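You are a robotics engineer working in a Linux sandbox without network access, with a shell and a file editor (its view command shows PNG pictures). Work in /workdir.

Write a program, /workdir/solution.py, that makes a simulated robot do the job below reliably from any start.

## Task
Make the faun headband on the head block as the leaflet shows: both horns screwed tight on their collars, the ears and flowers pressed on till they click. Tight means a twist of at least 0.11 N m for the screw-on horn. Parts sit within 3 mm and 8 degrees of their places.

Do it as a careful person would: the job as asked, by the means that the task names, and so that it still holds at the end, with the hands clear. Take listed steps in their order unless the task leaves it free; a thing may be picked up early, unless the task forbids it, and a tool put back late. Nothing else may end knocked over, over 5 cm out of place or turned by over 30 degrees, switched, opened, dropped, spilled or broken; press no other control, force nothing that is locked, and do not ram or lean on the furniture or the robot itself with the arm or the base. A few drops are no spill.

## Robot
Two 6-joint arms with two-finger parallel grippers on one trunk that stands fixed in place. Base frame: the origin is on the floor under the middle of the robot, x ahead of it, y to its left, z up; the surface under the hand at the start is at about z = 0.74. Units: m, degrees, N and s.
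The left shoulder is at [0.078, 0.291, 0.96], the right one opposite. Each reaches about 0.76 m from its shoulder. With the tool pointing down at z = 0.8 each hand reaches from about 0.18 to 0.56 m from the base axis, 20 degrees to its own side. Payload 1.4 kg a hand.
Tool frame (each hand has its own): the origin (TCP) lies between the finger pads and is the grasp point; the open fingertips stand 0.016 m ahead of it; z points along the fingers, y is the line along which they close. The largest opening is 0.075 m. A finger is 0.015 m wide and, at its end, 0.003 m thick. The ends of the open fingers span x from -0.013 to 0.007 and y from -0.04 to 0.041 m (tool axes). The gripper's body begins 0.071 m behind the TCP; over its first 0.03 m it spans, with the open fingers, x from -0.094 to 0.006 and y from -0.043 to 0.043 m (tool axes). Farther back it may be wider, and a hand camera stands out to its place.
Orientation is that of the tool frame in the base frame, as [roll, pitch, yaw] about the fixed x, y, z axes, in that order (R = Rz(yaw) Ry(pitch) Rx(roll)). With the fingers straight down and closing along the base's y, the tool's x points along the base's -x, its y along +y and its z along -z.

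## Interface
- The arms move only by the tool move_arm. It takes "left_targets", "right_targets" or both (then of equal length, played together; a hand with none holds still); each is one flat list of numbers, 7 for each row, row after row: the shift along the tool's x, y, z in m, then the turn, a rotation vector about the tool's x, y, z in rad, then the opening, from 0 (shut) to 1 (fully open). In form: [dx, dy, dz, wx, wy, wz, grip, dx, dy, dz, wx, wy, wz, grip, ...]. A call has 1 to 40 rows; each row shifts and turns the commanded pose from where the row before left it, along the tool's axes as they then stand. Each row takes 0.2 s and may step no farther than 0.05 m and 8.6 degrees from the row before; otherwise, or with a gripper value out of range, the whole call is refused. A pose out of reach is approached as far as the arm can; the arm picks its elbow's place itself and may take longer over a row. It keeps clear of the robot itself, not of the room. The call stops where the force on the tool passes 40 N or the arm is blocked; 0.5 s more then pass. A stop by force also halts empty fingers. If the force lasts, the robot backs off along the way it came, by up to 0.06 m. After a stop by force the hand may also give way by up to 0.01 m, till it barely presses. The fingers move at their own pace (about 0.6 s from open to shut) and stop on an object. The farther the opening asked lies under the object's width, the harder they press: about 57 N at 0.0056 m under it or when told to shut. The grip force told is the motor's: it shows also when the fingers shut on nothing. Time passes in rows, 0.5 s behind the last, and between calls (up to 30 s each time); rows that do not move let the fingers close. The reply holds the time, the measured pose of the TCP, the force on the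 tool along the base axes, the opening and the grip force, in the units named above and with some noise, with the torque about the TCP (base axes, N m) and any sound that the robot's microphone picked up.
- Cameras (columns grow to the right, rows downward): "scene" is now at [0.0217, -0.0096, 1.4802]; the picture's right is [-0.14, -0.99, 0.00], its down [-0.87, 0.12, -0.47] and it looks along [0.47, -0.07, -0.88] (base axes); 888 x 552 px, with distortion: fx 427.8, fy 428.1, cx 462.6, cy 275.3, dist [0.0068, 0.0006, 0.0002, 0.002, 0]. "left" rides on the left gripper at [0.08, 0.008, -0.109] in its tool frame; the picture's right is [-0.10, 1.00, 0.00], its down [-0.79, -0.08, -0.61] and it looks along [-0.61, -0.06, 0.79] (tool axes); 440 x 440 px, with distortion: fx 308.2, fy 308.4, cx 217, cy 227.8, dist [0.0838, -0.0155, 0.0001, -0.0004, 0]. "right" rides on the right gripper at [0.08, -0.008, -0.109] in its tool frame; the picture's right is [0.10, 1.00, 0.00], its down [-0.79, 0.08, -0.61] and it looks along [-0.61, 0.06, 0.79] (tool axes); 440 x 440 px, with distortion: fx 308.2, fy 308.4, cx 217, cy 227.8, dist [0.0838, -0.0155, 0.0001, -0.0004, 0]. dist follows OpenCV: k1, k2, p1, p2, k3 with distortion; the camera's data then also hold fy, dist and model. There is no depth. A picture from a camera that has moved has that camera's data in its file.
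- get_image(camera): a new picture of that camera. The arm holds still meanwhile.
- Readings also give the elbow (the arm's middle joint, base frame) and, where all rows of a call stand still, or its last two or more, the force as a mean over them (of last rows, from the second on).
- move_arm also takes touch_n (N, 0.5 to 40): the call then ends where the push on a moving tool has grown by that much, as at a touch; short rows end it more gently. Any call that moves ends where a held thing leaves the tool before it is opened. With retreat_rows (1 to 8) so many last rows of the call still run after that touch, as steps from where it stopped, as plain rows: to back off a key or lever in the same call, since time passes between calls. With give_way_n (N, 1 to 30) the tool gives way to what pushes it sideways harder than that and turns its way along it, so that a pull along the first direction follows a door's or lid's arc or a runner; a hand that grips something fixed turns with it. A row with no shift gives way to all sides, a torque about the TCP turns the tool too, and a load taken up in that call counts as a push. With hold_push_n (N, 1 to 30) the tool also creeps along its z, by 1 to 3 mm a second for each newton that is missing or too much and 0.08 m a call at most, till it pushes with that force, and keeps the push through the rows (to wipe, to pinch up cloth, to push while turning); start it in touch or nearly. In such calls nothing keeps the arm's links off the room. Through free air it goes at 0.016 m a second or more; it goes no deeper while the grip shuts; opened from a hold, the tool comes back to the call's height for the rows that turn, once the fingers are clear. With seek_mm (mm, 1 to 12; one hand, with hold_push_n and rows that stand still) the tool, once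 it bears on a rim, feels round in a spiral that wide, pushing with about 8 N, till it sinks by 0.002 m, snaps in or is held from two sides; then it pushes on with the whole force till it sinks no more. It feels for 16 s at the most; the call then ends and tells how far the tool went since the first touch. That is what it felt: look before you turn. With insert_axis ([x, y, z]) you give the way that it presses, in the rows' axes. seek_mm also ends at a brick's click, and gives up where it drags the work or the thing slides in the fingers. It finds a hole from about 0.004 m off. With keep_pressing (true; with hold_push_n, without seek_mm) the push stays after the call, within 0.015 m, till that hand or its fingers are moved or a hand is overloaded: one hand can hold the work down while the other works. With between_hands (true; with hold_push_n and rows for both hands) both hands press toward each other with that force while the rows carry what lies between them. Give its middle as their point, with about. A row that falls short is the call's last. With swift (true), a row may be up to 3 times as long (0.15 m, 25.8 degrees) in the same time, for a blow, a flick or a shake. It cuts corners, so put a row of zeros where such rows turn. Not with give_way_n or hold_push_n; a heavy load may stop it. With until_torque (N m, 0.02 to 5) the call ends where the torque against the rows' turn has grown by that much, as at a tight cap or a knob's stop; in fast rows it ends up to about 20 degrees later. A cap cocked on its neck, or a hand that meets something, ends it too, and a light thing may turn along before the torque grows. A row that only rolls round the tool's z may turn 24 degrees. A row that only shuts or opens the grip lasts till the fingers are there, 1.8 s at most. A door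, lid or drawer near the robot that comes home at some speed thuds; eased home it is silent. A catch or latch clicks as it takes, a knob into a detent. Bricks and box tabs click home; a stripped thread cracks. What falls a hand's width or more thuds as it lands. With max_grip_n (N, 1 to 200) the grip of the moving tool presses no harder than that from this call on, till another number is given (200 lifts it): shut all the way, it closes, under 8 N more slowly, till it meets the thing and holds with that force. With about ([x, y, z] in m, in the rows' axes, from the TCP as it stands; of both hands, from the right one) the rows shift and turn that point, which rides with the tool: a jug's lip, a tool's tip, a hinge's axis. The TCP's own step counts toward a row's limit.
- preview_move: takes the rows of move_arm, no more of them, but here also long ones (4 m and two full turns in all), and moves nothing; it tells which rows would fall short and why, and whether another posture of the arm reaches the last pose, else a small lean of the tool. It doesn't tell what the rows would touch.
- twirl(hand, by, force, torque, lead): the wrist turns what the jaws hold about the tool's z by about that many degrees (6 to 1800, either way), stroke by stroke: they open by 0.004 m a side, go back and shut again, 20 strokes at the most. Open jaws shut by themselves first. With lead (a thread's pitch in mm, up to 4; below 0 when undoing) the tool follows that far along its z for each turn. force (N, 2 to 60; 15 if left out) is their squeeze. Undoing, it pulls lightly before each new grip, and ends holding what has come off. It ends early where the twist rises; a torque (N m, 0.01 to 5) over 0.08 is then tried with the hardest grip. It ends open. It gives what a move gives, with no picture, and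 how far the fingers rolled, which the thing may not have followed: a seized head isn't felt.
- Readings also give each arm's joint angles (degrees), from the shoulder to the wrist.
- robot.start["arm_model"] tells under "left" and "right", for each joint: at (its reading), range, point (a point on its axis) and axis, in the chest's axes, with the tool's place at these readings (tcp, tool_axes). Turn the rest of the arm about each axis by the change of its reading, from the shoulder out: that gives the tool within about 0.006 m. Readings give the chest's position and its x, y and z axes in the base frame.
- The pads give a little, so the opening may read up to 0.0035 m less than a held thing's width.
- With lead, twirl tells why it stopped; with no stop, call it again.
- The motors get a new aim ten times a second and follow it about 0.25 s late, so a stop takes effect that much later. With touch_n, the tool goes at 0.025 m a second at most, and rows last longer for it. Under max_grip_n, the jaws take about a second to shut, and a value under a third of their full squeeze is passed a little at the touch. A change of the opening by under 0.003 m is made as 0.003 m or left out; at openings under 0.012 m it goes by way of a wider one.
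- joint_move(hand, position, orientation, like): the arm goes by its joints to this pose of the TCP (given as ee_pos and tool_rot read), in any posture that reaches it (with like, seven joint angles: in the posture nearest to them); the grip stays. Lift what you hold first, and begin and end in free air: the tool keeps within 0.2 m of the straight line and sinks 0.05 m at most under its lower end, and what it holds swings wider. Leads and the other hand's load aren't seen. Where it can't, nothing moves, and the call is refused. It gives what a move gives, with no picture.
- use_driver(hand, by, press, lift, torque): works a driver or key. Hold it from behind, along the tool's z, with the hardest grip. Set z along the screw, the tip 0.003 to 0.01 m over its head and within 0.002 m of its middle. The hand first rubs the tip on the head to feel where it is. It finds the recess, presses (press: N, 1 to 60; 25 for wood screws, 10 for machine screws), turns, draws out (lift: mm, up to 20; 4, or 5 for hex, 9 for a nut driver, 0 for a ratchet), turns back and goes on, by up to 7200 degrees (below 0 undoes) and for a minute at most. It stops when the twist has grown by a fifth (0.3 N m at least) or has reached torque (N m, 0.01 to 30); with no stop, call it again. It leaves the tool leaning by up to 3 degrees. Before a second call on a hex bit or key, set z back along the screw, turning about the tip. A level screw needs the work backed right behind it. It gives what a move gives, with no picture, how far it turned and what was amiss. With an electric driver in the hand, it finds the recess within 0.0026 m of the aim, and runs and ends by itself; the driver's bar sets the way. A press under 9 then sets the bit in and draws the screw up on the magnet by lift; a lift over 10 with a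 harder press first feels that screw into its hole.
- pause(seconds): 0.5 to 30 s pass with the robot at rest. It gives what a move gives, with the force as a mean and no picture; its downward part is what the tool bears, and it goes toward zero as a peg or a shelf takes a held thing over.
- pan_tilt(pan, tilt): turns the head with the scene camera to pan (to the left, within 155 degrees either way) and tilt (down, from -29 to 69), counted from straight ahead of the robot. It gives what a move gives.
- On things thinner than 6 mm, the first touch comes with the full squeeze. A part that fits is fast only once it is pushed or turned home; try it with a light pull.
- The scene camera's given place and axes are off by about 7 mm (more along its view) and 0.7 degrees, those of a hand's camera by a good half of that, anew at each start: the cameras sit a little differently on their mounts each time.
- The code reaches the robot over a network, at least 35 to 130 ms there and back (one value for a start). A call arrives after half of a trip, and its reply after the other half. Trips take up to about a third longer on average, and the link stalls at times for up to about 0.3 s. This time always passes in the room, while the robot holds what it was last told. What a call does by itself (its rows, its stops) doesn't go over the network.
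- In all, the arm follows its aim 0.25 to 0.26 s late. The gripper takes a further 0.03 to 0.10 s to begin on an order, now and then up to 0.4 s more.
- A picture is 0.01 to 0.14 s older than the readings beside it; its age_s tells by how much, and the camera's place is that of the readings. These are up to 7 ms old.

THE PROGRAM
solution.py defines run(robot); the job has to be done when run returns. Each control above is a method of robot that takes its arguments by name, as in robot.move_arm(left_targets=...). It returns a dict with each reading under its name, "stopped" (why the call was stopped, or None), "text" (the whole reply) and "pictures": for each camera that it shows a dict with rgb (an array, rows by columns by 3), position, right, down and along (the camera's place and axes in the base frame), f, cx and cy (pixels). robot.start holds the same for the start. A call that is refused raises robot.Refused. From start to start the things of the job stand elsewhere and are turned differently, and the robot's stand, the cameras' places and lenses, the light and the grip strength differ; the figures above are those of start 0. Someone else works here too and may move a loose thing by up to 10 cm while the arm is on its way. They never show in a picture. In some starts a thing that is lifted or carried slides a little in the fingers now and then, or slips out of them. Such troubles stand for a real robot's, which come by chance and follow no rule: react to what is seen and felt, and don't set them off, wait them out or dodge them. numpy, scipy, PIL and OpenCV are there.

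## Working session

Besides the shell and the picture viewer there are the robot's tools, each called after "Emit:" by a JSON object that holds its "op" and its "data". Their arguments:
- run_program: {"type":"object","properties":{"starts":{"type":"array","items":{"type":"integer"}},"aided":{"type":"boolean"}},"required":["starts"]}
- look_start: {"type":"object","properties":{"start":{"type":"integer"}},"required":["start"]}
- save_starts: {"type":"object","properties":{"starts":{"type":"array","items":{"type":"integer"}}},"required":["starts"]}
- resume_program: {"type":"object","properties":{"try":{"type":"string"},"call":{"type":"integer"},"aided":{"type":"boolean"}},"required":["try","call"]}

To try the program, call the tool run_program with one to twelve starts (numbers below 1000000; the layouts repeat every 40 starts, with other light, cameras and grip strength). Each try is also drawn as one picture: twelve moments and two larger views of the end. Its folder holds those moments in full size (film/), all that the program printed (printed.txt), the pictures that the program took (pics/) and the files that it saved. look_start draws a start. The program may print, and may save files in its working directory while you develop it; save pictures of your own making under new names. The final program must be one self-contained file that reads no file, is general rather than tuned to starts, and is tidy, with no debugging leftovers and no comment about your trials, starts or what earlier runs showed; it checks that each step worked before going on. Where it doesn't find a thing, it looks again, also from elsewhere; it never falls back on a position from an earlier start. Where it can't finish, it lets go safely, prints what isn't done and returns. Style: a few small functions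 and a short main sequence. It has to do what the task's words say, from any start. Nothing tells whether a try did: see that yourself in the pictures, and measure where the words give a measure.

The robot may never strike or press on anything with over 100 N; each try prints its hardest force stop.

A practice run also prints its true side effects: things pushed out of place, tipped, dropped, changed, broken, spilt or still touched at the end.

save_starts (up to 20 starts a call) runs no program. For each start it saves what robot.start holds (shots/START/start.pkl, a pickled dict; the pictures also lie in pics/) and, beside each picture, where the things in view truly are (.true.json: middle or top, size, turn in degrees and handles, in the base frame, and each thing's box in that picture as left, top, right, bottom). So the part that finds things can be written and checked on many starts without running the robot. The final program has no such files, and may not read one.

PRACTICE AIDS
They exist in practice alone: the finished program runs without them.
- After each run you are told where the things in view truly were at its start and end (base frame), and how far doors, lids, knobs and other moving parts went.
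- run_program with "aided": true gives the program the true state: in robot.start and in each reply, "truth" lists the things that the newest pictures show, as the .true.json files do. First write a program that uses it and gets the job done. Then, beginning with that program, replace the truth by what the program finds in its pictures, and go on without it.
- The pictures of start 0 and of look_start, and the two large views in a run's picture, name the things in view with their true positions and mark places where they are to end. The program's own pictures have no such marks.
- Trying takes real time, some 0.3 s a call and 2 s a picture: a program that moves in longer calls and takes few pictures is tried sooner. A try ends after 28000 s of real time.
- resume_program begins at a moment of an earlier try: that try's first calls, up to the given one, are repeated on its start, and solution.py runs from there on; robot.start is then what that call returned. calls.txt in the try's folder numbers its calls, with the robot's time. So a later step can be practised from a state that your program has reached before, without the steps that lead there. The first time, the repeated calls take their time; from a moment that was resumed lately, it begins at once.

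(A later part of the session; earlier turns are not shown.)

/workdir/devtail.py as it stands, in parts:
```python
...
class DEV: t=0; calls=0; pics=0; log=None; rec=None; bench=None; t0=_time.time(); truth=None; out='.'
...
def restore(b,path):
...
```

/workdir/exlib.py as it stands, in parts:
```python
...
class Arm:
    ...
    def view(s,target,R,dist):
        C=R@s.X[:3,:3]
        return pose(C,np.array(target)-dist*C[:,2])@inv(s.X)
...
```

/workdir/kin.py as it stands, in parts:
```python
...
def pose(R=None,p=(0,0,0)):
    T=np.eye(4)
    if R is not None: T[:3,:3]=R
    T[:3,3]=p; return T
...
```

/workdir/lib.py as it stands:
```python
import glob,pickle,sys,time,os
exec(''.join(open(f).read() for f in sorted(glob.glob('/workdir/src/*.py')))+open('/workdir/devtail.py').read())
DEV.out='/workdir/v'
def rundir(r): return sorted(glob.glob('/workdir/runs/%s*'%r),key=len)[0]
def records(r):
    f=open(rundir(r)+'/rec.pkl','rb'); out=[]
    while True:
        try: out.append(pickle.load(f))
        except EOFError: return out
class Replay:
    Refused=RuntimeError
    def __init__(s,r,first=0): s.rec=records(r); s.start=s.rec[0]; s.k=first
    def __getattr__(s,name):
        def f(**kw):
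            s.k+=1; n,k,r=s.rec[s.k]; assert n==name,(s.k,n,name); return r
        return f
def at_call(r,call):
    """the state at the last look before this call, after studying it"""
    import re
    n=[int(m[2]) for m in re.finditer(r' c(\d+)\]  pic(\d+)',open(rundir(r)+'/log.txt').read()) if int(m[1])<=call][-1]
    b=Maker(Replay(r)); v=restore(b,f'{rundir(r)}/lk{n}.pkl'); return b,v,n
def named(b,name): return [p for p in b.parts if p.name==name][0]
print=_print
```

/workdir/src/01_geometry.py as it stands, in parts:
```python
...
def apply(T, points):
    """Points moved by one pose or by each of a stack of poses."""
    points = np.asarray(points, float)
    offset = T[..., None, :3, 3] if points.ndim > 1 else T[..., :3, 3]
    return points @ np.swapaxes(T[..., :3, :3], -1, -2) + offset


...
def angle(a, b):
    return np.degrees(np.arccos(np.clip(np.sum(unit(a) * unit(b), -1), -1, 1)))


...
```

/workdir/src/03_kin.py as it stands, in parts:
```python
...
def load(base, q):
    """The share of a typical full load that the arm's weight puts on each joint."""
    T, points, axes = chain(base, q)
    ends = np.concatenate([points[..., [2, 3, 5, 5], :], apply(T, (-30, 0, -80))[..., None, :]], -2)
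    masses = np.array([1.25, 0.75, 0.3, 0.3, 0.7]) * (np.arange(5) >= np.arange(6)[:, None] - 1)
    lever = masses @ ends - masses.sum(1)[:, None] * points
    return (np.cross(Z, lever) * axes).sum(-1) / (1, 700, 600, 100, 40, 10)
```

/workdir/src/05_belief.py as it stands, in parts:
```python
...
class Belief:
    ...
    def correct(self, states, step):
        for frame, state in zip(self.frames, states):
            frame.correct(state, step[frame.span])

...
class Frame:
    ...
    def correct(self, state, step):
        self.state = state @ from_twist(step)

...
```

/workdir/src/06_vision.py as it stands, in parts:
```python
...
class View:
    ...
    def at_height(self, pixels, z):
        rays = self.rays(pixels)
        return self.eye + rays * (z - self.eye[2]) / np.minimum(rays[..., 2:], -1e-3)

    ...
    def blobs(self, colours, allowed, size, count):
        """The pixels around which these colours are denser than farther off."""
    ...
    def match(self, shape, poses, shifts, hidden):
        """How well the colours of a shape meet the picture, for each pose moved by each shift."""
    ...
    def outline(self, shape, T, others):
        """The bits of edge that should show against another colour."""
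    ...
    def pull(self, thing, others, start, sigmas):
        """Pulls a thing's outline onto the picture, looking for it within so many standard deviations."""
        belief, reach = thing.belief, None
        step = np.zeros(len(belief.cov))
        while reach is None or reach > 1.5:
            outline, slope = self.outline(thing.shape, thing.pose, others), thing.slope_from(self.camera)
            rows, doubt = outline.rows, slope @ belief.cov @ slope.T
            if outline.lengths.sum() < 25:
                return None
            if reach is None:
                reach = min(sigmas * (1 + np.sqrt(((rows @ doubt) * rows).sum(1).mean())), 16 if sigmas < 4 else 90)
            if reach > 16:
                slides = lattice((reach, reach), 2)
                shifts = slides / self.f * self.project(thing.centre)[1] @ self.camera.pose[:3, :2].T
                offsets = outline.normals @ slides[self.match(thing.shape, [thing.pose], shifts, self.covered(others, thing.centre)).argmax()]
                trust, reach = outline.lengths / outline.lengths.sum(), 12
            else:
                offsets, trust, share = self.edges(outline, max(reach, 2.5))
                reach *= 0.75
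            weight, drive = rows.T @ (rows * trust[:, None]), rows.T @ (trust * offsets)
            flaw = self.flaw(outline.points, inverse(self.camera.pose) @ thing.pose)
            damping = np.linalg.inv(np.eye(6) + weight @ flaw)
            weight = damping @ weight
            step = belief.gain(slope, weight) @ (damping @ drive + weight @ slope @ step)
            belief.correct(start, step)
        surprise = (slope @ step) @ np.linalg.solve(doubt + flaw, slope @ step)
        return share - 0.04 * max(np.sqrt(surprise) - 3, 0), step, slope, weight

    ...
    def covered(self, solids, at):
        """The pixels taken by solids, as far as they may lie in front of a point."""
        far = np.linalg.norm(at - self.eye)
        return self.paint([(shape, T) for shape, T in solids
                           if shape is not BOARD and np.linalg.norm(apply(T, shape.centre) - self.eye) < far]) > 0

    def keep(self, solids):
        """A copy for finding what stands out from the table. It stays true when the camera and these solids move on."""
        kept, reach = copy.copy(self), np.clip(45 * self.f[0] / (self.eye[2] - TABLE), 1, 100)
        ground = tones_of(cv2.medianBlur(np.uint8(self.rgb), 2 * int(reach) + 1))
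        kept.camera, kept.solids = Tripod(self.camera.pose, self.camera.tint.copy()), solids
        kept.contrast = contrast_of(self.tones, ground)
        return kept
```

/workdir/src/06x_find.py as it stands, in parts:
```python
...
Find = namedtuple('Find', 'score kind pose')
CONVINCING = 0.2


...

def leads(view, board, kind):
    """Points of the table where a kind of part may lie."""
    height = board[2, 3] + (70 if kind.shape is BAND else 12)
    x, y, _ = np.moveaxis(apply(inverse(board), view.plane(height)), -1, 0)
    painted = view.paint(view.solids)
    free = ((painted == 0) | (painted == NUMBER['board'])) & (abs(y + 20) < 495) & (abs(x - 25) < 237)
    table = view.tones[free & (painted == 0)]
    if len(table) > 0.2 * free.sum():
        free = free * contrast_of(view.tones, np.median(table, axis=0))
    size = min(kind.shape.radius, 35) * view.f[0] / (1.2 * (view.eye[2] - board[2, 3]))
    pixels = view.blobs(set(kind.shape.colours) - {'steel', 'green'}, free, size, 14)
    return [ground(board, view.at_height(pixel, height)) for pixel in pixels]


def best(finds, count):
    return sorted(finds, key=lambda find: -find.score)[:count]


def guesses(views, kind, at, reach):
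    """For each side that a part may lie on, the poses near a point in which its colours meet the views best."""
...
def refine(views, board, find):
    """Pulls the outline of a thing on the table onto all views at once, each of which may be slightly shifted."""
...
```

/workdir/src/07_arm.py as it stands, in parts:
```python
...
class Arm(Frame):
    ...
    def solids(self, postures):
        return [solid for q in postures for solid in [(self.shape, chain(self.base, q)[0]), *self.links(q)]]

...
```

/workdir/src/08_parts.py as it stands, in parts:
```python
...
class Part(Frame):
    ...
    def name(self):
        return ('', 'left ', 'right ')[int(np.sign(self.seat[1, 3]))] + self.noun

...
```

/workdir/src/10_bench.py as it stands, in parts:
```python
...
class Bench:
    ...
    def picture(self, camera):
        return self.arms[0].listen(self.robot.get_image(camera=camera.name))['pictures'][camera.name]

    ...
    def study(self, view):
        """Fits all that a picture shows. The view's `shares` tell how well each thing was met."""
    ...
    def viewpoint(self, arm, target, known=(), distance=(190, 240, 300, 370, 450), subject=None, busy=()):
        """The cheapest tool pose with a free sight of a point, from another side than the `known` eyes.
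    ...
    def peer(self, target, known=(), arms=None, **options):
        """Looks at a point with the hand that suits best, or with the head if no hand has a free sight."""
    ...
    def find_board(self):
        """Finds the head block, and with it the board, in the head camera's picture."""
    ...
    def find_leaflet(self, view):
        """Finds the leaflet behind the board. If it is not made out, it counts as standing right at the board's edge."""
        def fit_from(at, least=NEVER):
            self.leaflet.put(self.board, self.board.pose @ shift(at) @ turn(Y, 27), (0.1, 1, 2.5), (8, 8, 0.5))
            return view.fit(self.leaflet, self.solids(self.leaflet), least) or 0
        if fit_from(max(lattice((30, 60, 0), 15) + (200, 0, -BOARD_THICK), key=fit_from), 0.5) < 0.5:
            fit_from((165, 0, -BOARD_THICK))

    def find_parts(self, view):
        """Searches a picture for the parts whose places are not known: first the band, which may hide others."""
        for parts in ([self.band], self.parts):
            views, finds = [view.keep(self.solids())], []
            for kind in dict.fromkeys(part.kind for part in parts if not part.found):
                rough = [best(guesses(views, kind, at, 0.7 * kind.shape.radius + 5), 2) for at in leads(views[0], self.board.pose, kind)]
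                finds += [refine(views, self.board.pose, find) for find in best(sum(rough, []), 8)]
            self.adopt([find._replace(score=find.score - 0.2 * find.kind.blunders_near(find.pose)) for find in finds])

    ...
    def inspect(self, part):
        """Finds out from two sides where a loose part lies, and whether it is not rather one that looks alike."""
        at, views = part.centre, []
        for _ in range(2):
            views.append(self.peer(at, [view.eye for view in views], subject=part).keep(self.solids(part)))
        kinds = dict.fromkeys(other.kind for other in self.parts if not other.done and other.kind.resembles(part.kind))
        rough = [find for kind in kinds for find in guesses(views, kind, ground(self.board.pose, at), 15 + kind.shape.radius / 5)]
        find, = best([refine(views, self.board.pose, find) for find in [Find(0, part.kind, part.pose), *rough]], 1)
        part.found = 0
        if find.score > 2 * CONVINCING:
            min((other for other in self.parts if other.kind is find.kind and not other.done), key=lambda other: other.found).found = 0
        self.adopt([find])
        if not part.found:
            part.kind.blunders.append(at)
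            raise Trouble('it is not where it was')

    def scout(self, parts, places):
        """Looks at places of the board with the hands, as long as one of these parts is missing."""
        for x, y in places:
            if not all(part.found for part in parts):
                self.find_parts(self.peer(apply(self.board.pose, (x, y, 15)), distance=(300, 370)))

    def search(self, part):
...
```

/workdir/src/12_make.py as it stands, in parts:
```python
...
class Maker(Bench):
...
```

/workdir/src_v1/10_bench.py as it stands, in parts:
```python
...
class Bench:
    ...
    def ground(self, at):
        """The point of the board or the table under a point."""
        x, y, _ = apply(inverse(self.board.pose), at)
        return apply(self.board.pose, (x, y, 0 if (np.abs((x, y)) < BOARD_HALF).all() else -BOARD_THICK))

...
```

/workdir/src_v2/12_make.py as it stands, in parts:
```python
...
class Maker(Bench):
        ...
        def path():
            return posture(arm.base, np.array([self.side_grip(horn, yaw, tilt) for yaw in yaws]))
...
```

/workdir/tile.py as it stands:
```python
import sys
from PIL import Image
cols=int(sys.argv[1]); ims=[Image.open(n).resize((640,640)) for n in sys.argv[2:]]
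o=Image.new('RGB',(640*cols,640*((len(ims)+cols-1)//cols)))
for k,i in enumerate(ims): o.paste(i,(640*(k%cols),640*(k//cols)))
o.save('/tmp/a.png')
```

```bash
cd /workdir; cut -c1-260 runs/043_start152/log.txt | grep -v "settle\|force\|off \[" | head -70
```

```text
[  16.1 c8]  adopt [('headband', 435.0, 102.0, 816.0, 1)] missing ['left collar', 'right collar', 'left horn', 'right horn', 'left ear', 'right ear', 'left pink rose', 'right pink rose', 'left daisy', 'right daisy', 'sunflower', 'red rose'] top 0.78
[  16.1 c8]  adopt [('left collar', 281.0, -134.0, 757.0, 15), ('right collar', 380.0, -367.0, 759.0, 12), ('right horn', 469.0, -408.0, 763.0, 98), ('left horn', 420.0, -228.0, 763.0, 96), ('left ear', 368.0, 259.0, 757.0, 89), ('right ear', 273.0, -348.0, 74
[  48.7 c14]  pic4 left fix [-0.2  0.7  0.2  2.6  0.9 -1.2] head:0.86 board:0.99 headband:0.88
[  52.6 c16]  pic5 left fix [-0.1  0.1  0.4 -0.6  3.3  0.6] head:0.77 board:0.76 headband:0.88
[  59.9 c18]  pic6 left fix [-0.4  0.2  0.6  3.2  2.1  2. ] head:0.98 board:0.97
[  64.5 c20]  pic7 left fix [ 0.2 -0.   0.3  1.1 -0.1 -0. ] board:0.95 headband:0.94 Lear:0.95 Lpink rose:0.97 Ldaisy:0.92 sunflower:0.48
[  72.2 c22]  pic8 left fix [ 0.   0.1 -0.1 -0.7  0.5 -0.8] head:0.76 board:0.92 headband:0.86 Lear:0.95 sunflower:0.49
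[  77.9 c24]  pic9 left fix [-0.2 -0.1  0.1  1.4  0.3  0.9] head:0.96 board:0.97 headband:0.96
[  82.8 c26]  pic10 left fix [ 0.  -0.   0.   0.  -0.5  0.1] head:0.83 board:0.98 headband:0.94
[  97.1 c33]  pic13 right fix [ 0.   2.5  4.6  8.7  1.2 -3.8] head:0.98 board:0.91
[ 102.5 c35]  pic14 right fix [-0.3 -0.2  0.4  2.2  2.1  0.1] head:0.99 board:0.97
[ 106.5 c37]  pic15 right fix [-0.2 -0.7  0.3 -2.4 -0.7  2.4] head:0.89 board:0.95 headband:0.91
[ 112.1 c39]  pic16 right fix [ 0.2 -0.4 -0.7 -8.7  0.3 -0.1] head:0.98 board:0.95 Rcollar:1.00 Rhorn:0.91 Rear:0.95 Rpink rose:0.65 Rdaisy:0.04
[ 116.9 c41]  pic17 right fix [ 0.3  0.  -0.5 -1.1 -1.4 -3.1] head:1.00 board:0.93 Rcollar:0.92 Rhorn:0.86 Lhorn:0.80 Rpink rose:0.21 red rose:0.34
[ 122.2 c43]  pic18 right fix [0.  0.  0.4 0.8 0.3 0.3] head:0.97 board:0.95 headband:0.98
[ 126.2 c45]  pic19 right fix [ 0.3  0.3  0.3  4.  -1.9  0.6] head:0.95 board:0.98
[ 126.2 c45] CHECKPOINT survey
[ 126.2 c45] HEMMED [('red rose', np.False_)] leaflet [  0.1  26.8  -0.5 183.   88.6  -9.2]
[ 142.2 c47]  pic20 right fix [-0.3  1.  -0.2  4.9  0.7  0.8] head:0.92 board:0.95 headband:0.95 Lear:0.63 sunflower:0.38
[ 154.1 c50]  pic21 left fix [-0.  -0.1  0.2 -0.2 -0.7  0.8] head:0.96 board:0.97 headband:0.93 sunflower:0.45
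[ 154.1 c50]  adopt [('headband', 429.0, 99.0, 817.0, 0)] missing [] top 0.67
[ 154.1 c50] PLAN headband right w6 [ 0.    0.71 -0.71] seat 0
[ 172.5 c54]  pic22 right fix [ 0.1  0.3 -0.4  3.8  0.7  1.1] head:1.00 board:0.97 headband:0.95
[ 175.9 c57]  pic23 right fix [ 0.   0.  -0.1 -0.  -0.2 -0. ] board:0.98 headband:0.88
[ 184.6 c63]   fingers right (0, 57) -> 4.2 57.0
[ 186.7 c65]  pic24 right fix [ 0.   0.1 -0.1  0.5 -0.   0.1] board:1.00 headband:0.89
[ 186.7 c65] GRABBED headband right [-1.   0.4 -0.3 -1.4 -2.8 -0.1]
[ 186.7 c65] PLAN headband right w6 [ 0.    0.72 -0.7 ] seat 0
[ 193.6 c67]  pic25 right fix [-0.1  0.3 -0.   0.   0.7  0.3] head:0.91 board:0.95 headband:0.89
[ 200.3 c69]  pic26 left fix [-0.1  0.1  0.3  0.9 -0.3  1.1] head:0.80 board:1.00 headband:0.89
[ 203.7 c72]  pic27 left fix [ 0.  0.  0.  0. -0.  0.] head:0.86 board:1.00 headband:0.87
[ 203.7 c73]  pic28 right fix [-0.   0.1 -0.  -0.   0.3  0.1] head:0.89 board:0.94 headband:0.86
[ 206.2 c75]  pic29 left fix [ 0. -0.  0.  0.  0.  0.] head:0.91 board:1.00 headband:0.89
[ 206.2 c76]  pic30 right fix [ 0.   0.  -0.   0.   0.1  0. ] head:0.95 board:0.95 headband:0.90
[ 211.0 c78]  pic31 left fix [ 0. -0.  0.  0.  0. -0.] head:1.00 board:1.00 headband:0.87
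[ 211.0 c79]  pic32 right fix [-0.   0.  -0.  -0.2  0.1  0.1] head:0.77 board:0.95 headband:0.89
[ 211.0 c79] LOWER headband None [-0.1  0.  -0.1 -0.1  0.4  0.1] band [-0.1  0.  -0.1 -0.1  0.4  0.1] head [-0.1 -0.  -0. ]
[ 215.5 c82]  pic33 left fix [ 0. -0.  0.  0.  0. -0.] head:1.00 board:1.00 headband:0.87
[ 215.5 c83]  pic34 right fix [ 0.1 -0.  -0.1  0.2 -0.6 -0.4] head:0.87 board:0.99 headband:0.87
[ 215.5 c83] IS_HOME headband True [-0.1 -0.  -0.   0.   0.4 -0. ] band [-0.1 -0.  -0.   0.   0.4 -0. ] head [-0.1 -0.1  0. ]
[ 215.5 c83] CHECKPOINT headband cpu 61 min 4
[ 229.2 c87]  pic35 right fix [ 0.2 -0.4 -0.1 -1.9 -0.4 -1.1] board:1.00 Rear:0.93 Rdaisy:0.49
[ 232.6 c89]  pic36 right fix [ 0.  -0.   0.1 -0.4  0.  -0.1] board:1.00 Lcollar:0.61 Rear:0.96 Rdaisy:0.34
[ 232.6 c89]  adopt [] missing ['right daisy'] top 0.07
[ 232.6 c89] PRINT right daisy: it is not where it was ['pick_up', 'inspect']
[ 238.3 c91]  pic37 scene fix [ 0.  -0.   0.   0.4  0.4  0.2] head:0.96 board:0.96 headband:0.91 Lcollar:0.95 Rcollar:0.96 Lhorn:0.90 Rhorn:0.96 Lear:0.97 Rear:0.92 Lpink rose:0.98 Rpink rose:0.77 Ldaisy:0.94 sunflower:0.55 red rose:0.85
[ 238.3 c91]  adopt [] missing ['right daisy'] top 0
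[ 238.3 c91]  adopt [] missing ['right daisy'] top 0.18
[ 246.0 c93]  pic38 right fix [-0.   0.  -0.1  1.4  0.3 -0.3] head:0.89 board:1.00 headband:0.90 Lhorn:0.87 red rose:0.81
[ 246.0 c93]  adopt [] missing ['right daisy'] top 0
[ 246.0 c93]  adopt [('right daisy', 592.0, -97.0, 755.0, 106)] missing [] top 0.28
[ 250.2 c95]  pic39 right fix [ 0.1 -0.1  0.1 -1.6 -0.3  0.5] head:1.00 board:0.93 Rdaisy:0.51 red rose:0.46
[ 256.7 c97]  pic40 right fix [-0.1 -0.  -0.  -0.4  0.6 -0.2] head:0.99 board:1.00 Rdaisy:0.47 red rose:0.50
[ 256.7 c97]  adopt [('right daisy', 590.0, -96.0, 756.0, 138)] missing [] top 0.45
[ 256.7 c97] TOUCH right daisy right 13.0 [-0.9   0.34  0.27  0.33  0.13  0.93]
[ 280.9 c100]  pic41 right fix [ 0.1 -0.1  0.1 -1.2 -0.1  0.6] head:0.84 board:1.00 Rdaisy:0.86 red rose:0.09
[ 284.2 c103]  pic42 right fix [-0.   0.1 -0.   0.8 -0.  -0.4] head:0.88 board:1.00 Rdaisy:0.86
[ 292.5 c109]   fingers right (0, 30) -> 11.4 17.3
[ 294.6 c111]  pic43 right fix [-0.1 -0.1  0.1 -0.8  0.7 -0.2] head:0.77 board:1.00 Rdaisy:0.76
[ 294.6 c111] GRABBED right daisy right [ 2.8  6.1 -1.2  1.7  0.1  5.2]
[ 294.6 c111] PLAN right daisy right w13.0 [0.23 0.18 0.96] air | left w27.0 [ 0.61 -0.35 -0.71] seat -15
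[ 316.0 c113]  pic44 right fix [ 0.   0.2  0.1  1.  -0.4  0.2] board:0.97 Rdaisy:0.80
[ 321.1 c115]  pic45 left fix [ 0.   0.  -0.   0.2  0.  -0. ] head:0.78 board:0.93 headband:0.89 Rdaisy:0.93
[ 321.1 c115] PLAN right daisy left w27.0 [ 0.68 -0.18 -0.71] seat -30
[ 330.6 c118]  pic46 left fix [ 0.   0.1 -0.1 -0.1  0.1 -0.1] head:0.91 board:0.96 headband:0.90 Rdaisy:0.67
[ 334.3 c121]  pic47 left fix [ 0.   0.   0.1  0.4 -0.4  0. ] head:0.89 board:0.97 headband:0.91 Rdaisy:0.76
[ 337.9 c123]   fingers left (0, 30) -> 26.0 28.2
[ 349.3 c129]  pic48 left fix [-0.1  0.1  0.1  0.7  0.4  0.5] head:0.90 board:0.99 headband:0.92 Rdaisy:0.77
[ 349.3 c129] GRABBED right daisy left [-2.5  6.6 -0.3 -0.8 -1.6 -1.5]
[ 349.3 c129] PLAN right daisy left w27.0 [ 0.76 -0.15 -0.63] seat -60
```

```bash
cd /workdir && d=runs/043_start152; python tile.py 3 $d/o038f.jpg $d/o039.jpg $d/o040.jpg $d/o041.jpg $d/o042.jpg $d/o035.jpg; cat tile.py; python - <<'E'
import cv2,pickle
d='/workdir/runs/043_start152'
ims=[]
for n in (1,37):
    x=pickle.load(open(f'{d}/lk{n}.pkl','rb')); im=cv2.imdecode(x[3]['rgb'],1)[:,:,::-1]; ims.append(cv2.resize(im[150:460,200:888],None,fx=2,fy=2,interpolation=cv2.INTER_CUBIC))
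import numpy as np
cv2.imwrite('/tmp/b.png',np.vstack(ims))
E
```

```text
python3.13: can't open file '/workdir/tile.py': [Errno 2] No such file or directory
cat: tile.py: No such file or directory
```

View /tmp/a.png

```text
The path /tmp/a.png does not exist. Please provide a valid path.
```

View /tmp/b.png

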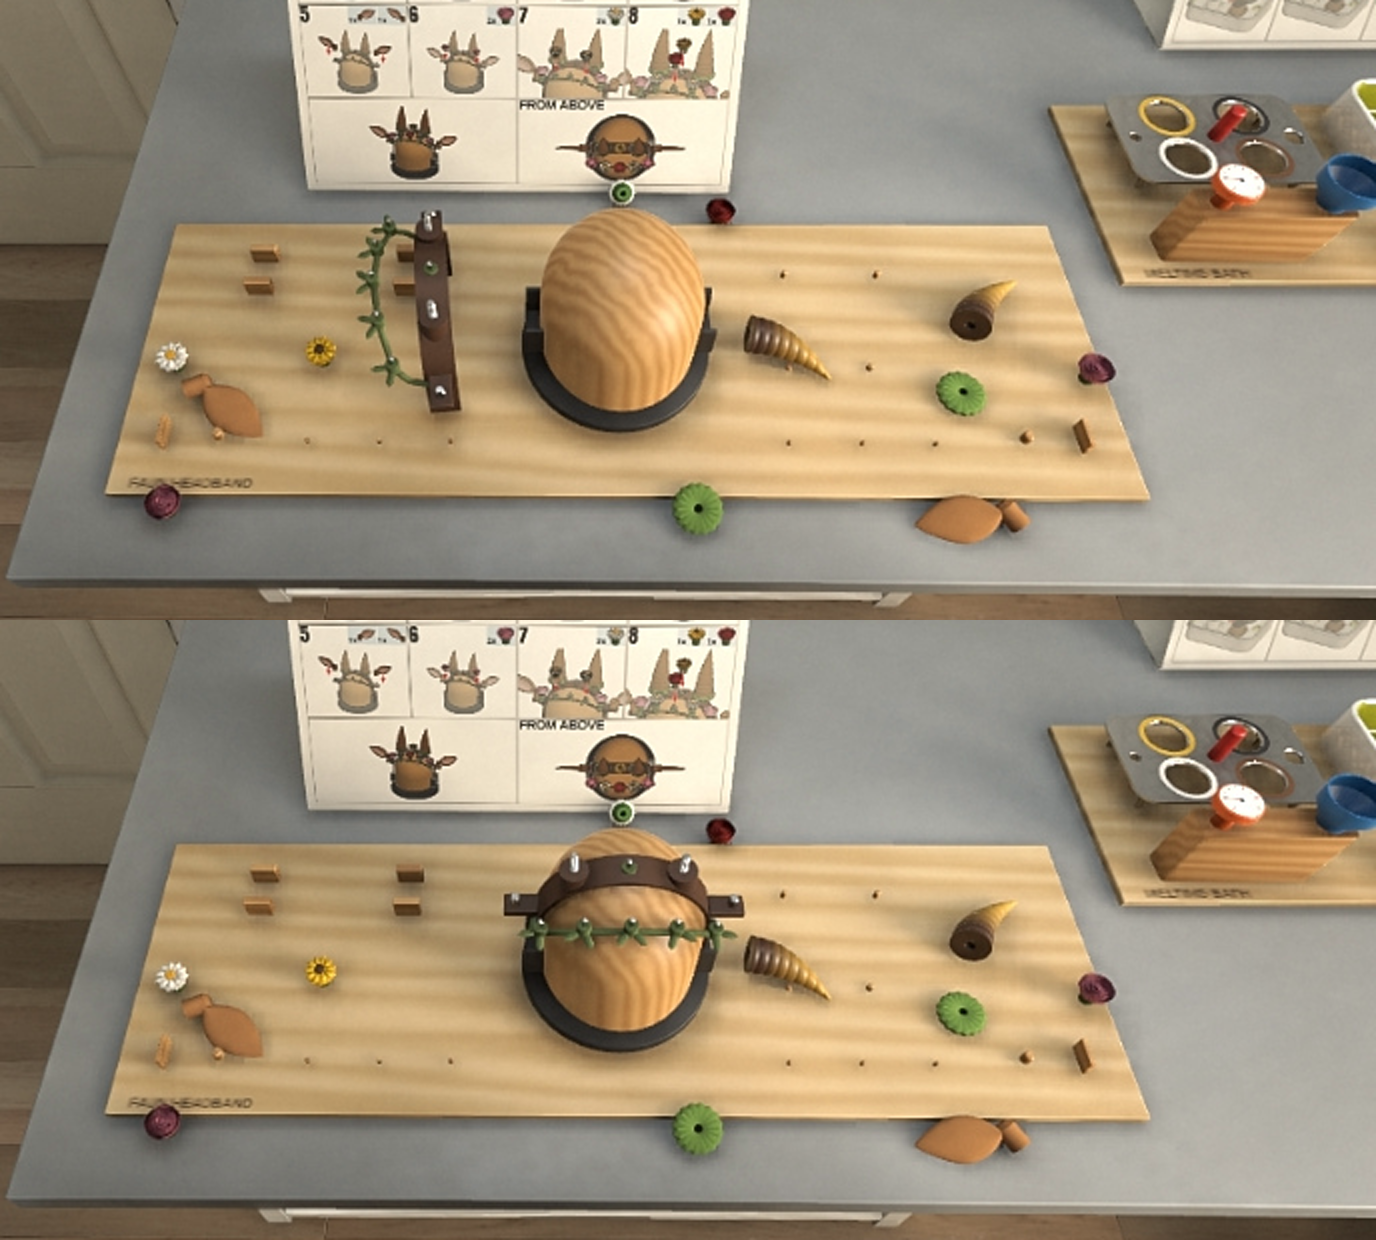

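```bash
cd /workdir && cat > tile.py <<'E'
import sys,cv2,numpy as np
c=int(sys.argv[1]); w=1500//c; ims=[]
for f in sys.argv[2:]:
    im=cv2.imread(f); s=w/max(im.shape[:2]); im=cv2.resize(im,None,fx=s,fy=s,interpolation=cv2.INTER_AREA); t=np.zeros((w,w,3),np.uint8); t[:im.shape[0],:im.shape[1]]=im[:w,:w]
    cv2.putText(t,f.split('/')[-1],(5,18),0,.6,(0,255,255),2); ims.append(t)
while len(ims)%c: ims.append(0*ims[0])
cv2.imwrite('/tmp/a.png',np.vstack([np.hstack(ims[k:k+c]) for k in range(0,len(ims),c)]))
E
d=runs/043_start152; python tile.py 3 $d/o038f.jpg $d/o039.jpg $d/o040.jpg $d/o041.jpg $d/o016.jpg $d/o035.jpg; sed -n 2p $d/log.txt
```

```text
[  16.1 c8]  adopt [('left collar', 281.0, -134.0, 757.0, 15), ('right collar', 380.0, -367.0, 759.0, 12), ('right horn', 469.0, -408.0, 763.0, 98), ('left horn', 420.0, -228.0, 763.0, 96), ('left ear', 368.0, 259.0, 757.0, 89), ('right ear', 273.0, -348.0, 748.0, 79), ('left pink rose', 285.0, 292.0, 753.0, 3), ('right pink rose', 405.0, -487.0, 761.0, 73), ('left daisy', 411.0, 309.0, 761.0, 3), ('right daisy', 212.0, -250.0, 751.0, 70), ('sunflower', 420.0, 186.0, 765.0, 139), ('red rose', 581.0, -186.0, 751.0, 64)] missing [] top 1.02
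```

View /tmp/a.png

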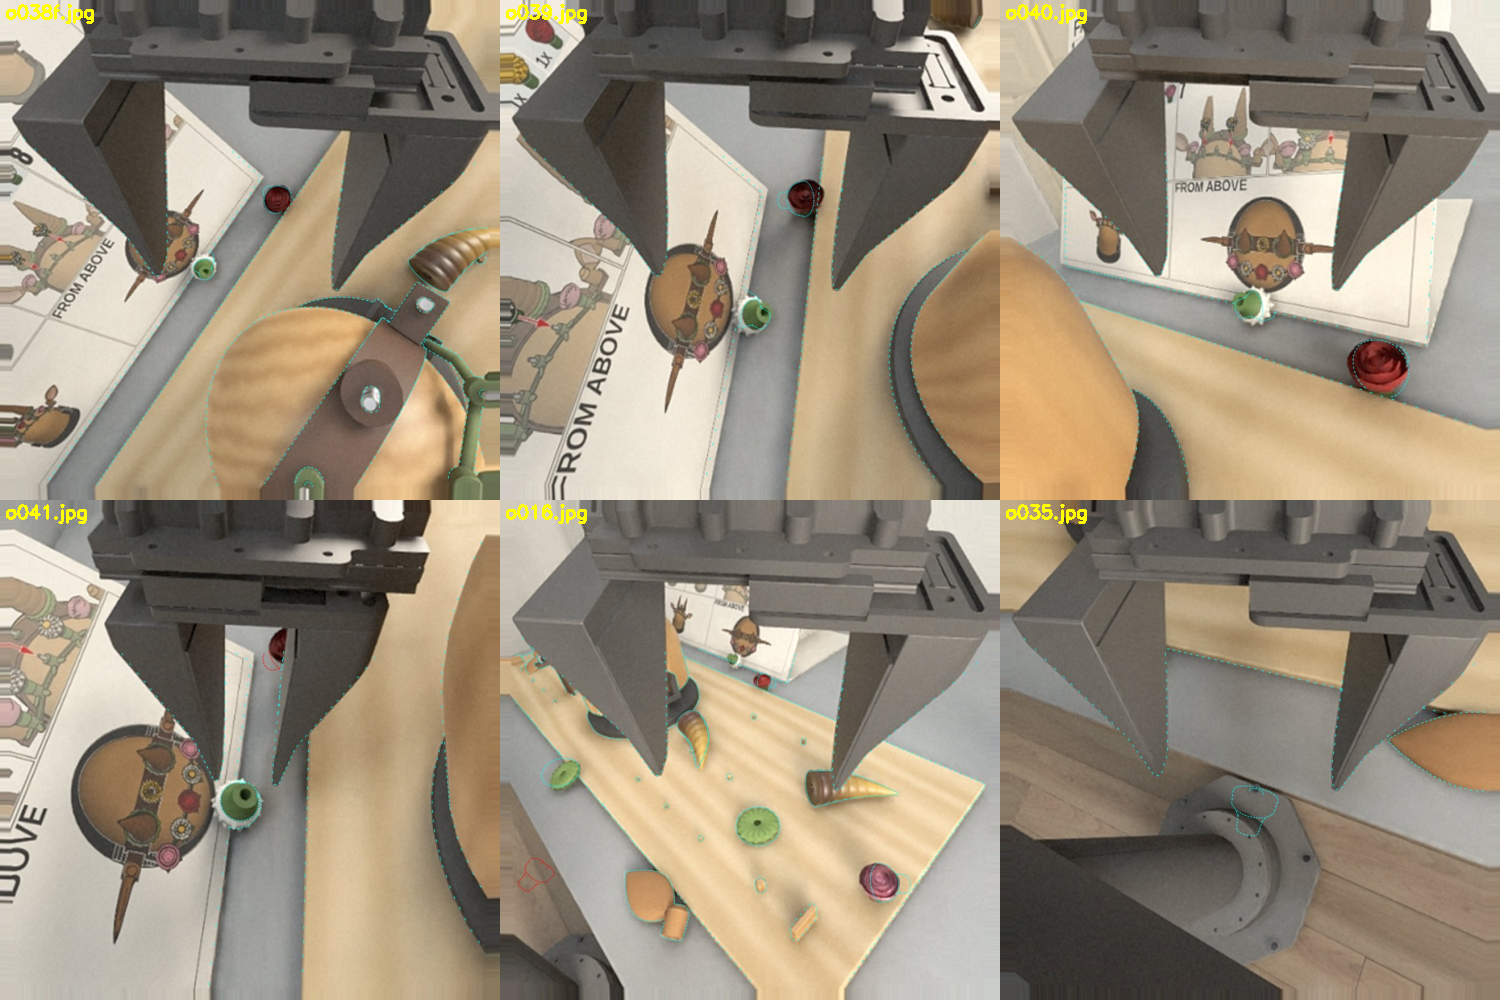

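```bash
cd /workdir && export OMP_NUM_THREADS=1; cat > /tmp/w.py <<'E'
import sys; sys.path.insert(0,'/workdir')
from lib import *
r='043_start152'; d=rundir(r); true=np.array([595,-93,755.])
def kept(n):
    b=Maker(Replay(r)); v=restore(b,f'{d}/lk{n}.pkl'); DEV.pics=n; p=named(b,'right daisy'); p.found=0; v=b.study(v); return b,p,v.keep(b.solids())
V={}
for n in (37,17,38,39,40):
    b,p,v=kept(n); V[n]=v
    L=leads(v,b.board.pose,p.kind); print(n,'leads',len(L),'nearest',min([np.linalg.norm((l-true)[:2]) for l in L],default=None))
    fs=[refine([v],b.board.pose,f) for f in guesses([v],p.kind,ground(b.board.pose,true),17)]
    print('   true',[(round(f.score,2),round(angle(f.pose[:3,2],Z))) for f in best(fs,6)],'rough',[round(float(f.score),2) for f in guesses([v],p.kind,ground(b.board.pose,true),17)])
    rough=[best(guesses([v],p.kind,at,17),2) for at in L]
    print('   all',[(round(float(g.score),2),round(f.score,2),*apply(f.pose,p.shape.centre).round().tolist()) for g,f in [(g,refine([v],b.board.pose,g)) for g in best(sum(rough,[]),8)]])
vs=[V[39],V[40]]
print([(round(f.score,2),round(angle(f.pose[:3,2],Z))) for f in best([refine(vs,b.board.pose,f) for f in guesses(vs,p.kind,ground(b.board.pose,true),18)],10)])
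for q in b.parts[1:10]: q.found,q.parent,q.state,q.done=1,q.host,q.seat,True
for a in b.arms: a.read=np.radians([55*a.sign,0,90,75,0,0]); a.correct(a.state,np.zeros(42))
for tgt,dist in ((np.array([598,-92,752.]),(190,240,300,370,450)),(apply(b.board.pose,(130,0,15)),(300,370))):
  eyes=[]
  for k in range(2):
    ch=[(*b.viewpoint(a,tgt,eyes,dist),a) for a in b.arms]; c,T,a=min(ch,key=lambda c:c[0]); eyes.append(apply(T,a.camera.state[:3,3])); print([round(c[0],1) for c in ch],a.name,eyes[-1])
E
time python /tmp/w.py
```

```text
37 leads 14 nearest 23.080789135273125
   true [(np.float64(0.3), 70), (np.float64(0.3), 138), (np.float64(0.3), 68), (np.float64(0.3), 139), (np.float64(0.29), 96), (np.float64(0.22), 92)] rough [0.12, 0.15, 0.15, 0.15, 0.13, 0.13, 0.12, 0.07]
   all [(0.29, np.float64(0.02), 414.0, 181.0, 763.0), (0.28, np.float64(0.07), 415.0, 183.0, 763.0), (0.21, np.float64(0.19), 370.0, -354.0, 766.0), (0.2, np.float64(0.17), 369.0, -353.0, 766.0), (0.18, np.float64(0.1), 217.0, -194.0, 758.0), (0.18, np.float64(0.1), 217.0, -194.0, 758.0), (0.16, np.float64(0.15), 391.0, -247.0, 763.0), (0.16, np.float64(0.13), 395.0, -238.0, 763.0)]
17 leads 14 nearest 101.54846492840085
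   true [(np.float64(0.0), 0), (np.float64(0.0), 63), (np.float64(0.0), 63), (np.float64(0.0), 90), (np.float64(0.0), 90), (np.float64(0.0), 137)] rough [0.0, 0.0, 0.0, 0.0, 0.0, 0.0, 0.0, 0.0]
   all [(0.23, np.float64(0.35), 606.0, -190.0, 752.0), (0.22, np.float64(0.23), 278.0, -398.0, 757.0), (0.21, np.float64(0.23), 278.0, -399.0, 757.0), (0.2, np.float64(0.25), 611.0, -191.0, 751.0), (0.2, np.float64(0.25), 611.0, -191.0, 750.0), (0.2, np.float64(0.27), 611.0, -190.0, 751.0), (0.16, np.float64(0.1), 374.0, -356.0, 765.0), (0.15, np.float64(0.13), 376.0, -358.0, 765.0)]
38 leads 14 nearest 18.15549122427175
   true [(np.float64(0.3), 105), (np.float64(0.29), 142), (np.float64(0.29), 106), (np.float64(0.29), 139), (np.float64(0.22), 170), (np.float64(0.17), 1)] rough [0.04, 0.14, 0.13, 0.19, 0.18, 0.18, 0.18, 0.1]
   all [(0.19, np.float64(0.3), 592.0, -97.0, 755.0), (0.19, np.float64(0.29), 590.0, -96.0, 756.0), (0.15, np.float64(0.07), 573.0, -223.0, 752.0), (0.15, np.float64(0.1), 569.0, -227.0, 751.0), (0.13, np.float64(0.15), 552.0, 94.0, 761.0), (0.12, np.float64(0.08), 478.0, -164.0, 763.0), (0.12, np.float64(0.12), 571.0, -148.0, 752.0), (0.12, np.float64(0.06), 569.0, -145.0, 751.0)]
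39 leads 14 nearest 41.6324556700937
   true [(np.float64(0.44), 138), (np.float64(0.43), 138), (np.float64(0.4), 107), (np.float64(0.31), 100), (np.float64(0.2), 4), (np.float64(0.19), 62)] rough [0.12, 0.26, 0.25, 0.27, 0.26, 0.32, 0.32, 0.1]
   all [(0.25, np.float64(0.0), 680.0, -227.0, 751.0), (0.24, np.float64(0.0), 680.0, -227.0, 751.0), (0.23, np.float64(0.0), 619.0, -148.0, 751.0), (0.23, np.float64(0.17), 608.0, -55.0, 752.0), (0.22, np.float64(0.0), 619.0, -147.0, 751.0), (0.2, np.float64(0.0), 669.0, -152.0, 753.0), (0.2, np.float64(0.0), 660.0, -155.0, 751.0), (0.2, np.float64(0.0), 689.0, -64.0, 751.0)]
40 leads 14 nearest 35.62565370129762
   true [(np.float64(0.47), 138), (np.float64(0.47), 138), (np.float64(0.31), 72), (np.float64(0.27), 94), (np.float64(0.24), 72), (np.float64(0.24), 89)] rough [0.13, 0.27, 0.26, 0.26, 0.25, 0.37, 0.36, 0.21]
   all [(0.16, np.float64(0.2), 609.0, -190.0, 752.0), (0.16, np.float64(0.24), 609.0, -190.0, 752.0), (0.14, np.float64(0.1), 571.0, -211.0, 751.0), (0.14, np.float64(0.08), 570.0, -212.0, 752.0), (0.14, np.float64(0.12), 650.0, -196.0, 751.0), (0.14, np.float64(0.13), 572.0, -114.0, 752.0), (0.14, np.float64(0.14), 649.0, -199.0, 751.0), (0.14, np.float64(0.13), 573.0, -116.0, 752.0)]
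[(np.float64(0.45), 137), (np.float64(0.42), 138), (np.float64(0.29), 100), (np.float64(0.24), 98), (np.float64(0.18), 2), (np.float64(0.17), 65), (np.float64(0.15), 176), (np.float64(0.15), 59)]
[np.float64(5.0), np.float64(2.8)] right [517.67 -88.33 983.17]
[np.float64(6.9), np.float64(6.3)] right [ 505.11 -274.02  886.69]
[np.float64(5.9), np.float64(4.0)] right [ 463.25 -126.43 1053.82]
[np.float64(6.7), np.float64(8.3)] left [579.45 160.89 951.28]
real	0m23.573s
user	0m22.966s
sys	0m0.272s
```

```bash
cd /workdir && export OMP_NUM_THREADS=1; python - <<'E'
def sub(f,a,b):
    s=open(f).read(); assert s.count(a)==1,(f,a,s.count(a)); open(f,'w').write(s.replace(a,b))
F,B,V='src/06x_find.py','src/10_bench.py','src/06_vision.py'
sub(F,"CONVINCING = 0.2\n","CONVINCING, SURE = 0.2, 0.4\n")
sub(F,'''def leads(view, board, kind):
    """Points of the table where a kind of part may lie."""''','''def leads(view, board, kind, colours, count):
    """Points of the table where, going by these colours, a kind of part may lie."""''')
sub(F,'''    pixels = view.blobs(set(kind.shape.colours) - {'steel', 'green'}, free, size, 14)
    return [ground(board, view.at_height(pixel, height)) for pixel in pixels]
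''','''    return [ground(board, view.at_height(pixel, height)) for pixel in view.blobs(colours, free, size, count)]
''')
open(F,'a').write('''

def sightings(view, board, kind):
    """What may be parts of a kind in one picture. A flower that lies on its face shows little but its green socket."""
    def rough(colours, count, each):
        points = leads(view, board, kind, colours, count)
        return [find for at in points for find in best(guesses([view], kind, at, 0.7 * kind.shape.radius + 5), each)]
    finds = best(rough(set(kind.shape.colours) - {'steel', 'green'}, 14, 2), 8)
    if kind.turns and 'green' in kind.shape.colours:
        finds += rough(['green'], 6, 1)
    return [refine([view], board, find) for find in finds]
''')
sub(B,'''            views, finds = [view.keep(self.solids())], []
            for kind in dict.fromkeys(part.kind for part in parts if not part.found):
                rough = [best(guesses(views, kind, at, 0.7 * kind.shape.radius + 5), 2) for at in leads(views[0], self.board.pose, kind)]
                finds += [refine(views, self.board.pose, find) for find in best(sum(rough, []), 8)]
''','''            kept, kinds = view.keep(self.solids()), dict.fromkeys(part.kind for part in parts if not part.found)
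            finds = [find for kind in kinds for find in sightings(kept, self.board.pose, kind)]
''')
sub(B,"find.score > 2 * CONVINCING","find.score > SURE")
sub(B,'''        """Looks at places of the board with the hands, as long as one of these parts is missing."""
        for x, y in places:
            if not all(part.found for part in parts):
                self.find_parts(self.peer(apply(self.board.pose, (x, y, 15)), distance=(300, 370)))
''','''        """Looks at places of the board with the hands, as long as one of these parts is missing. Weak finds are checked."""
        for x, y in places:
            for part in parts:
                if 0 < part.found < SURE:
                    with suppress(Trouble):
                        self.inspect(part)
            if all(part.found for part in parts):
                return
            self.find_parts(self.peer(apply(self.board.pose, (x, y, 15)), distance=(300, 370)))
''')
sub(V,'''                offsets = outline.normals @ slides[self.match(thing.shape, [thing.pose], shifts, self.covered(others, thing.centre)).argmax()]
''','''                scores = self.match(thing.shape, [thing.pose], shifts, self.covered(others, thing.centre))
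                offsets = outline.normals @ slides[scores.argmax()]
''')
E
cat > /tmp/w.py <<'E'
import sys; sys.path.insert(0,'/workdir')
from lib import *
r='043_start152'; d=rundir(r)
for n in (37,16,17,38,39,40):
    b=Maker(Replay(r)); v=restore(b,f'{d}/lk{n}.pkl'); DEV.pics=n; p=named(b,'right daisy'); p.found=0; v=b.study(v)
    print(n,[(round(float(f.score),2),*apply(f.pose,p.shape.centre).round().tolist()) for f in best(sightings(v.keep(b.solids()),b.board.pose,p.kind),4)])
E
cat > /tmp/reg.py <<'E'
import sys,glob,pickle,time
src=sys.argv[1]
exec(''.join(open(f).read() for f in sorted(glob.glob(f'/workdir/{src}/*.py'))))
N={'headband':'vine headband','collar':'moss collar','horn':'screw-on horn','left ear':'faun ear','right ear':'faun ear','pink rose':'pink rose','daisy':'white daisy','sunflower':'yellow sunflower','red rose':'red rose'}
_kit={}
for d in ['/workdir/runs/043_start152']+sorted(glob.glob('/workdir/runs/019*')+glob.glob('/workdir/runs/020*')):
    try: x=pickle.load(open(d+'/lk1.pkl','rb')); start=pickle.load(open(d+'/rec.pkl','rb'))
    except Exception as e: print(d,e); continue
    pic={**x[3],'rgb':cv2.imdecode(x[3]['rgb'],1)}
    class R:
        def pan_tilt(s,**k): pass
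        def get_image(s,camera): return {'text':'','pictures':{camera:pic}}
    r=R(); r.start=start; b=Maker(r)
    for a,dd in zip(b.arms,[f for f in x[1] if 'read' in f]): a.read=dd['read']; a.correct(a.state,np.zeros(42))
    v=b.find_board(); b.find_leaflet(v); t=time.time(); b.find_parts(v); out=[]
    for p in b.parts:
        nm=[w for k,w in N.items() if p.name.endswith(k)][0]
        e=min([np.linalg.norm(1000*np.array(q['centre'])-p.centre) for q in x[4] or [] if nm in q['name']],default=999)
        if not p.found: out.append('MISSING '+p.name)
        elif e>25: out.append(f'WRONG {p.name} {p.found:.2f}')
        elif p.found<0.4: out.append(f'weak {p.name} {p.found:.2f}')
    print(d.split('/')[-1],round(time.time()-t),out,flush=True)
E
python /tmp/w.py; (timeout 420 python /tmp/reg.py src_040 > /tmp/old.txt 2>&1 &); timeout 420 python /tmp/reg.py src > /tmp/new.txt 2>&1; cat /tmp/old.txt; echo; cat /tmp/new.txt
```

```text
37 [(0.28, 593.0, -100.0, 754.0), (0.19, 370.0, -354.0, 766.0), (0.19, 263.0, -125.0, 755.0), (0.17, 369.0, -353.0, 766.0)]
16 [(0.17, 270.0, -157.0, 756.0), (0.17, 571.0, -146.0, 755.0), (0.16, 571.0, -148.0, 755.0), (0.14, 491.0, -140.0, 761.0)]
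17 [(0.35, 606.0, -190.0, 752.0), (0.24, 611.0, -193.0, 750.0), (0.23, 278.0, -399.0, 757.0), (0.23, 278.0, -398.0, 757.0)]
38 [(0.3, 592.0, -97.0, 755.0), (0.29, 590.0, -96.0, 756.0), (0.27, 593.0, -96.0, 755.0), (0.15, 552.0, 94.0, 761.0)]
39 [(0.44, 589.0, -96.0, 756.0), (0.22, 617.0, -113.0, 756.0), (0.18, 613.0, -198.0, 751.0), (0.17, 608.0, -55.0, 752.0)]
40 [(0.48, 591.0, -94.0, 756.0), (0.25, 610.0, -192.0, 752.0), (0.16, 611.0, -192.0, 751.0), (0.14, 649.0, -199.0, 751.0)]
Traceback (most recent call last):
  File "/tmp/reg.py", line 9, in <module>
    pic={**x[3],'rgb':cv2.imdecode(x[3]['rgb'],1)}
                      ^^^
NameError: name 'cv2' is not defined

043_start152 22 ['MISSING right daisy', 'WRONG sunflower 0.34']
/workdir/runs/019_start0 [Errno 2] No such file or directory: '/workdir/runs/019_start0/lk1.pkl'
/workdir/runs/019_start1 [Errno 2] No such file or directory: '/workdir/runs/019_start1/lk1.pkl'
/workdir/runs/019_start10 [Errno 2] No such file or directory: '/workdir/runs/019_start10/lk1.pkl'
/workdir/runs/019_start11 [Errno 2] No such file or directory: '/workdir/runs/019_start11/lk1.pkl'
/workdir/runs/019_start2 [Errno 2] No such file or directory: '/workdir/runs/019_start2/lk1.pkl'
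/workdir/runs/019_start3 [Errno 2] No such file or directory: '/workdir/runs/019_start3/lk1.pkl'
/workdir/runs/019_start4 [Errno 2] No such file or directory: '/workdir/runs/019_start4/lk1.pkl'
/workdir/runs/019_start5 [Errno 2] No such file or directory: '/workdir/runs/019_start5/lk1.pkl'
/workdir/runs/019_start6 [Errno 2] No such file or directory: '/workdir/runs/019_start6/lk1.pkl'
/workdir/runs/019_start7 [Errno 2] No such file or directory: '/workdir/runs/019_start7/lk1.pkl'
/workdir/runs/019_start8 [Errno 2] No such file or directory: '/workdir/runs/019_start8/lk1.pkl'
/workdir/runs/019_start9 [Errno 2] No such file or directory: '/workdir/runs/019_start9/lk1.pkl'
/workdir/runs/020_start12 [Errno 2] No such file or directory: '/workdir/runs/020_start12/lk1.pkl'
/workdir/runs/020_start13 [Errno 2] No such file or directory: '/workdir/runs/020_start13/lk1.pkl'
/workdir/runs/020_start14 [Errno 2] No such file or directory: '/workdir/runs/020_start14/lk1.pkl'
/workdir/runs/020_start15 [Errno 2] No such file or directory: '/workdir/runs/020_start15/lk1.pkl'
/workdir/runs/020_start16 [Errno 2] No such file or directory: '/workdir/runs/020_start16/lk1.pkl'
/workdir/runs/020_start17 [Errno 2] No such file or directory: '/workdir/runs/020_start17/lk1.pkl'
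/workdir/runs/020_start18 [Errno 2] No such file or directory: '/workdir/runs/020_start18/lk1.pkl'
/workdir/runs/020_start19 [Errno 2] No such file or directory: '/workdir/runs/020_start19/lk1.pkl'
/workdir/runs/020_start20 [Errno 2] No such file or directory: '/workdir/runs/020_start20/lk1.pkl'
/workdir/runs/020_start21 [Errno 2] No such file or directory: '/workdir/runs/020_start21/lk1.pkl'
/workdir/runs/020_start22 [Errno 2] No such file or directory: '/workdir/runs/020_start22/lk1.pkl'
/workdir/runs/020_start23 [Errno 2] No such file or directory: '/workdir/runs/020_start23/lk1.pkl'
```

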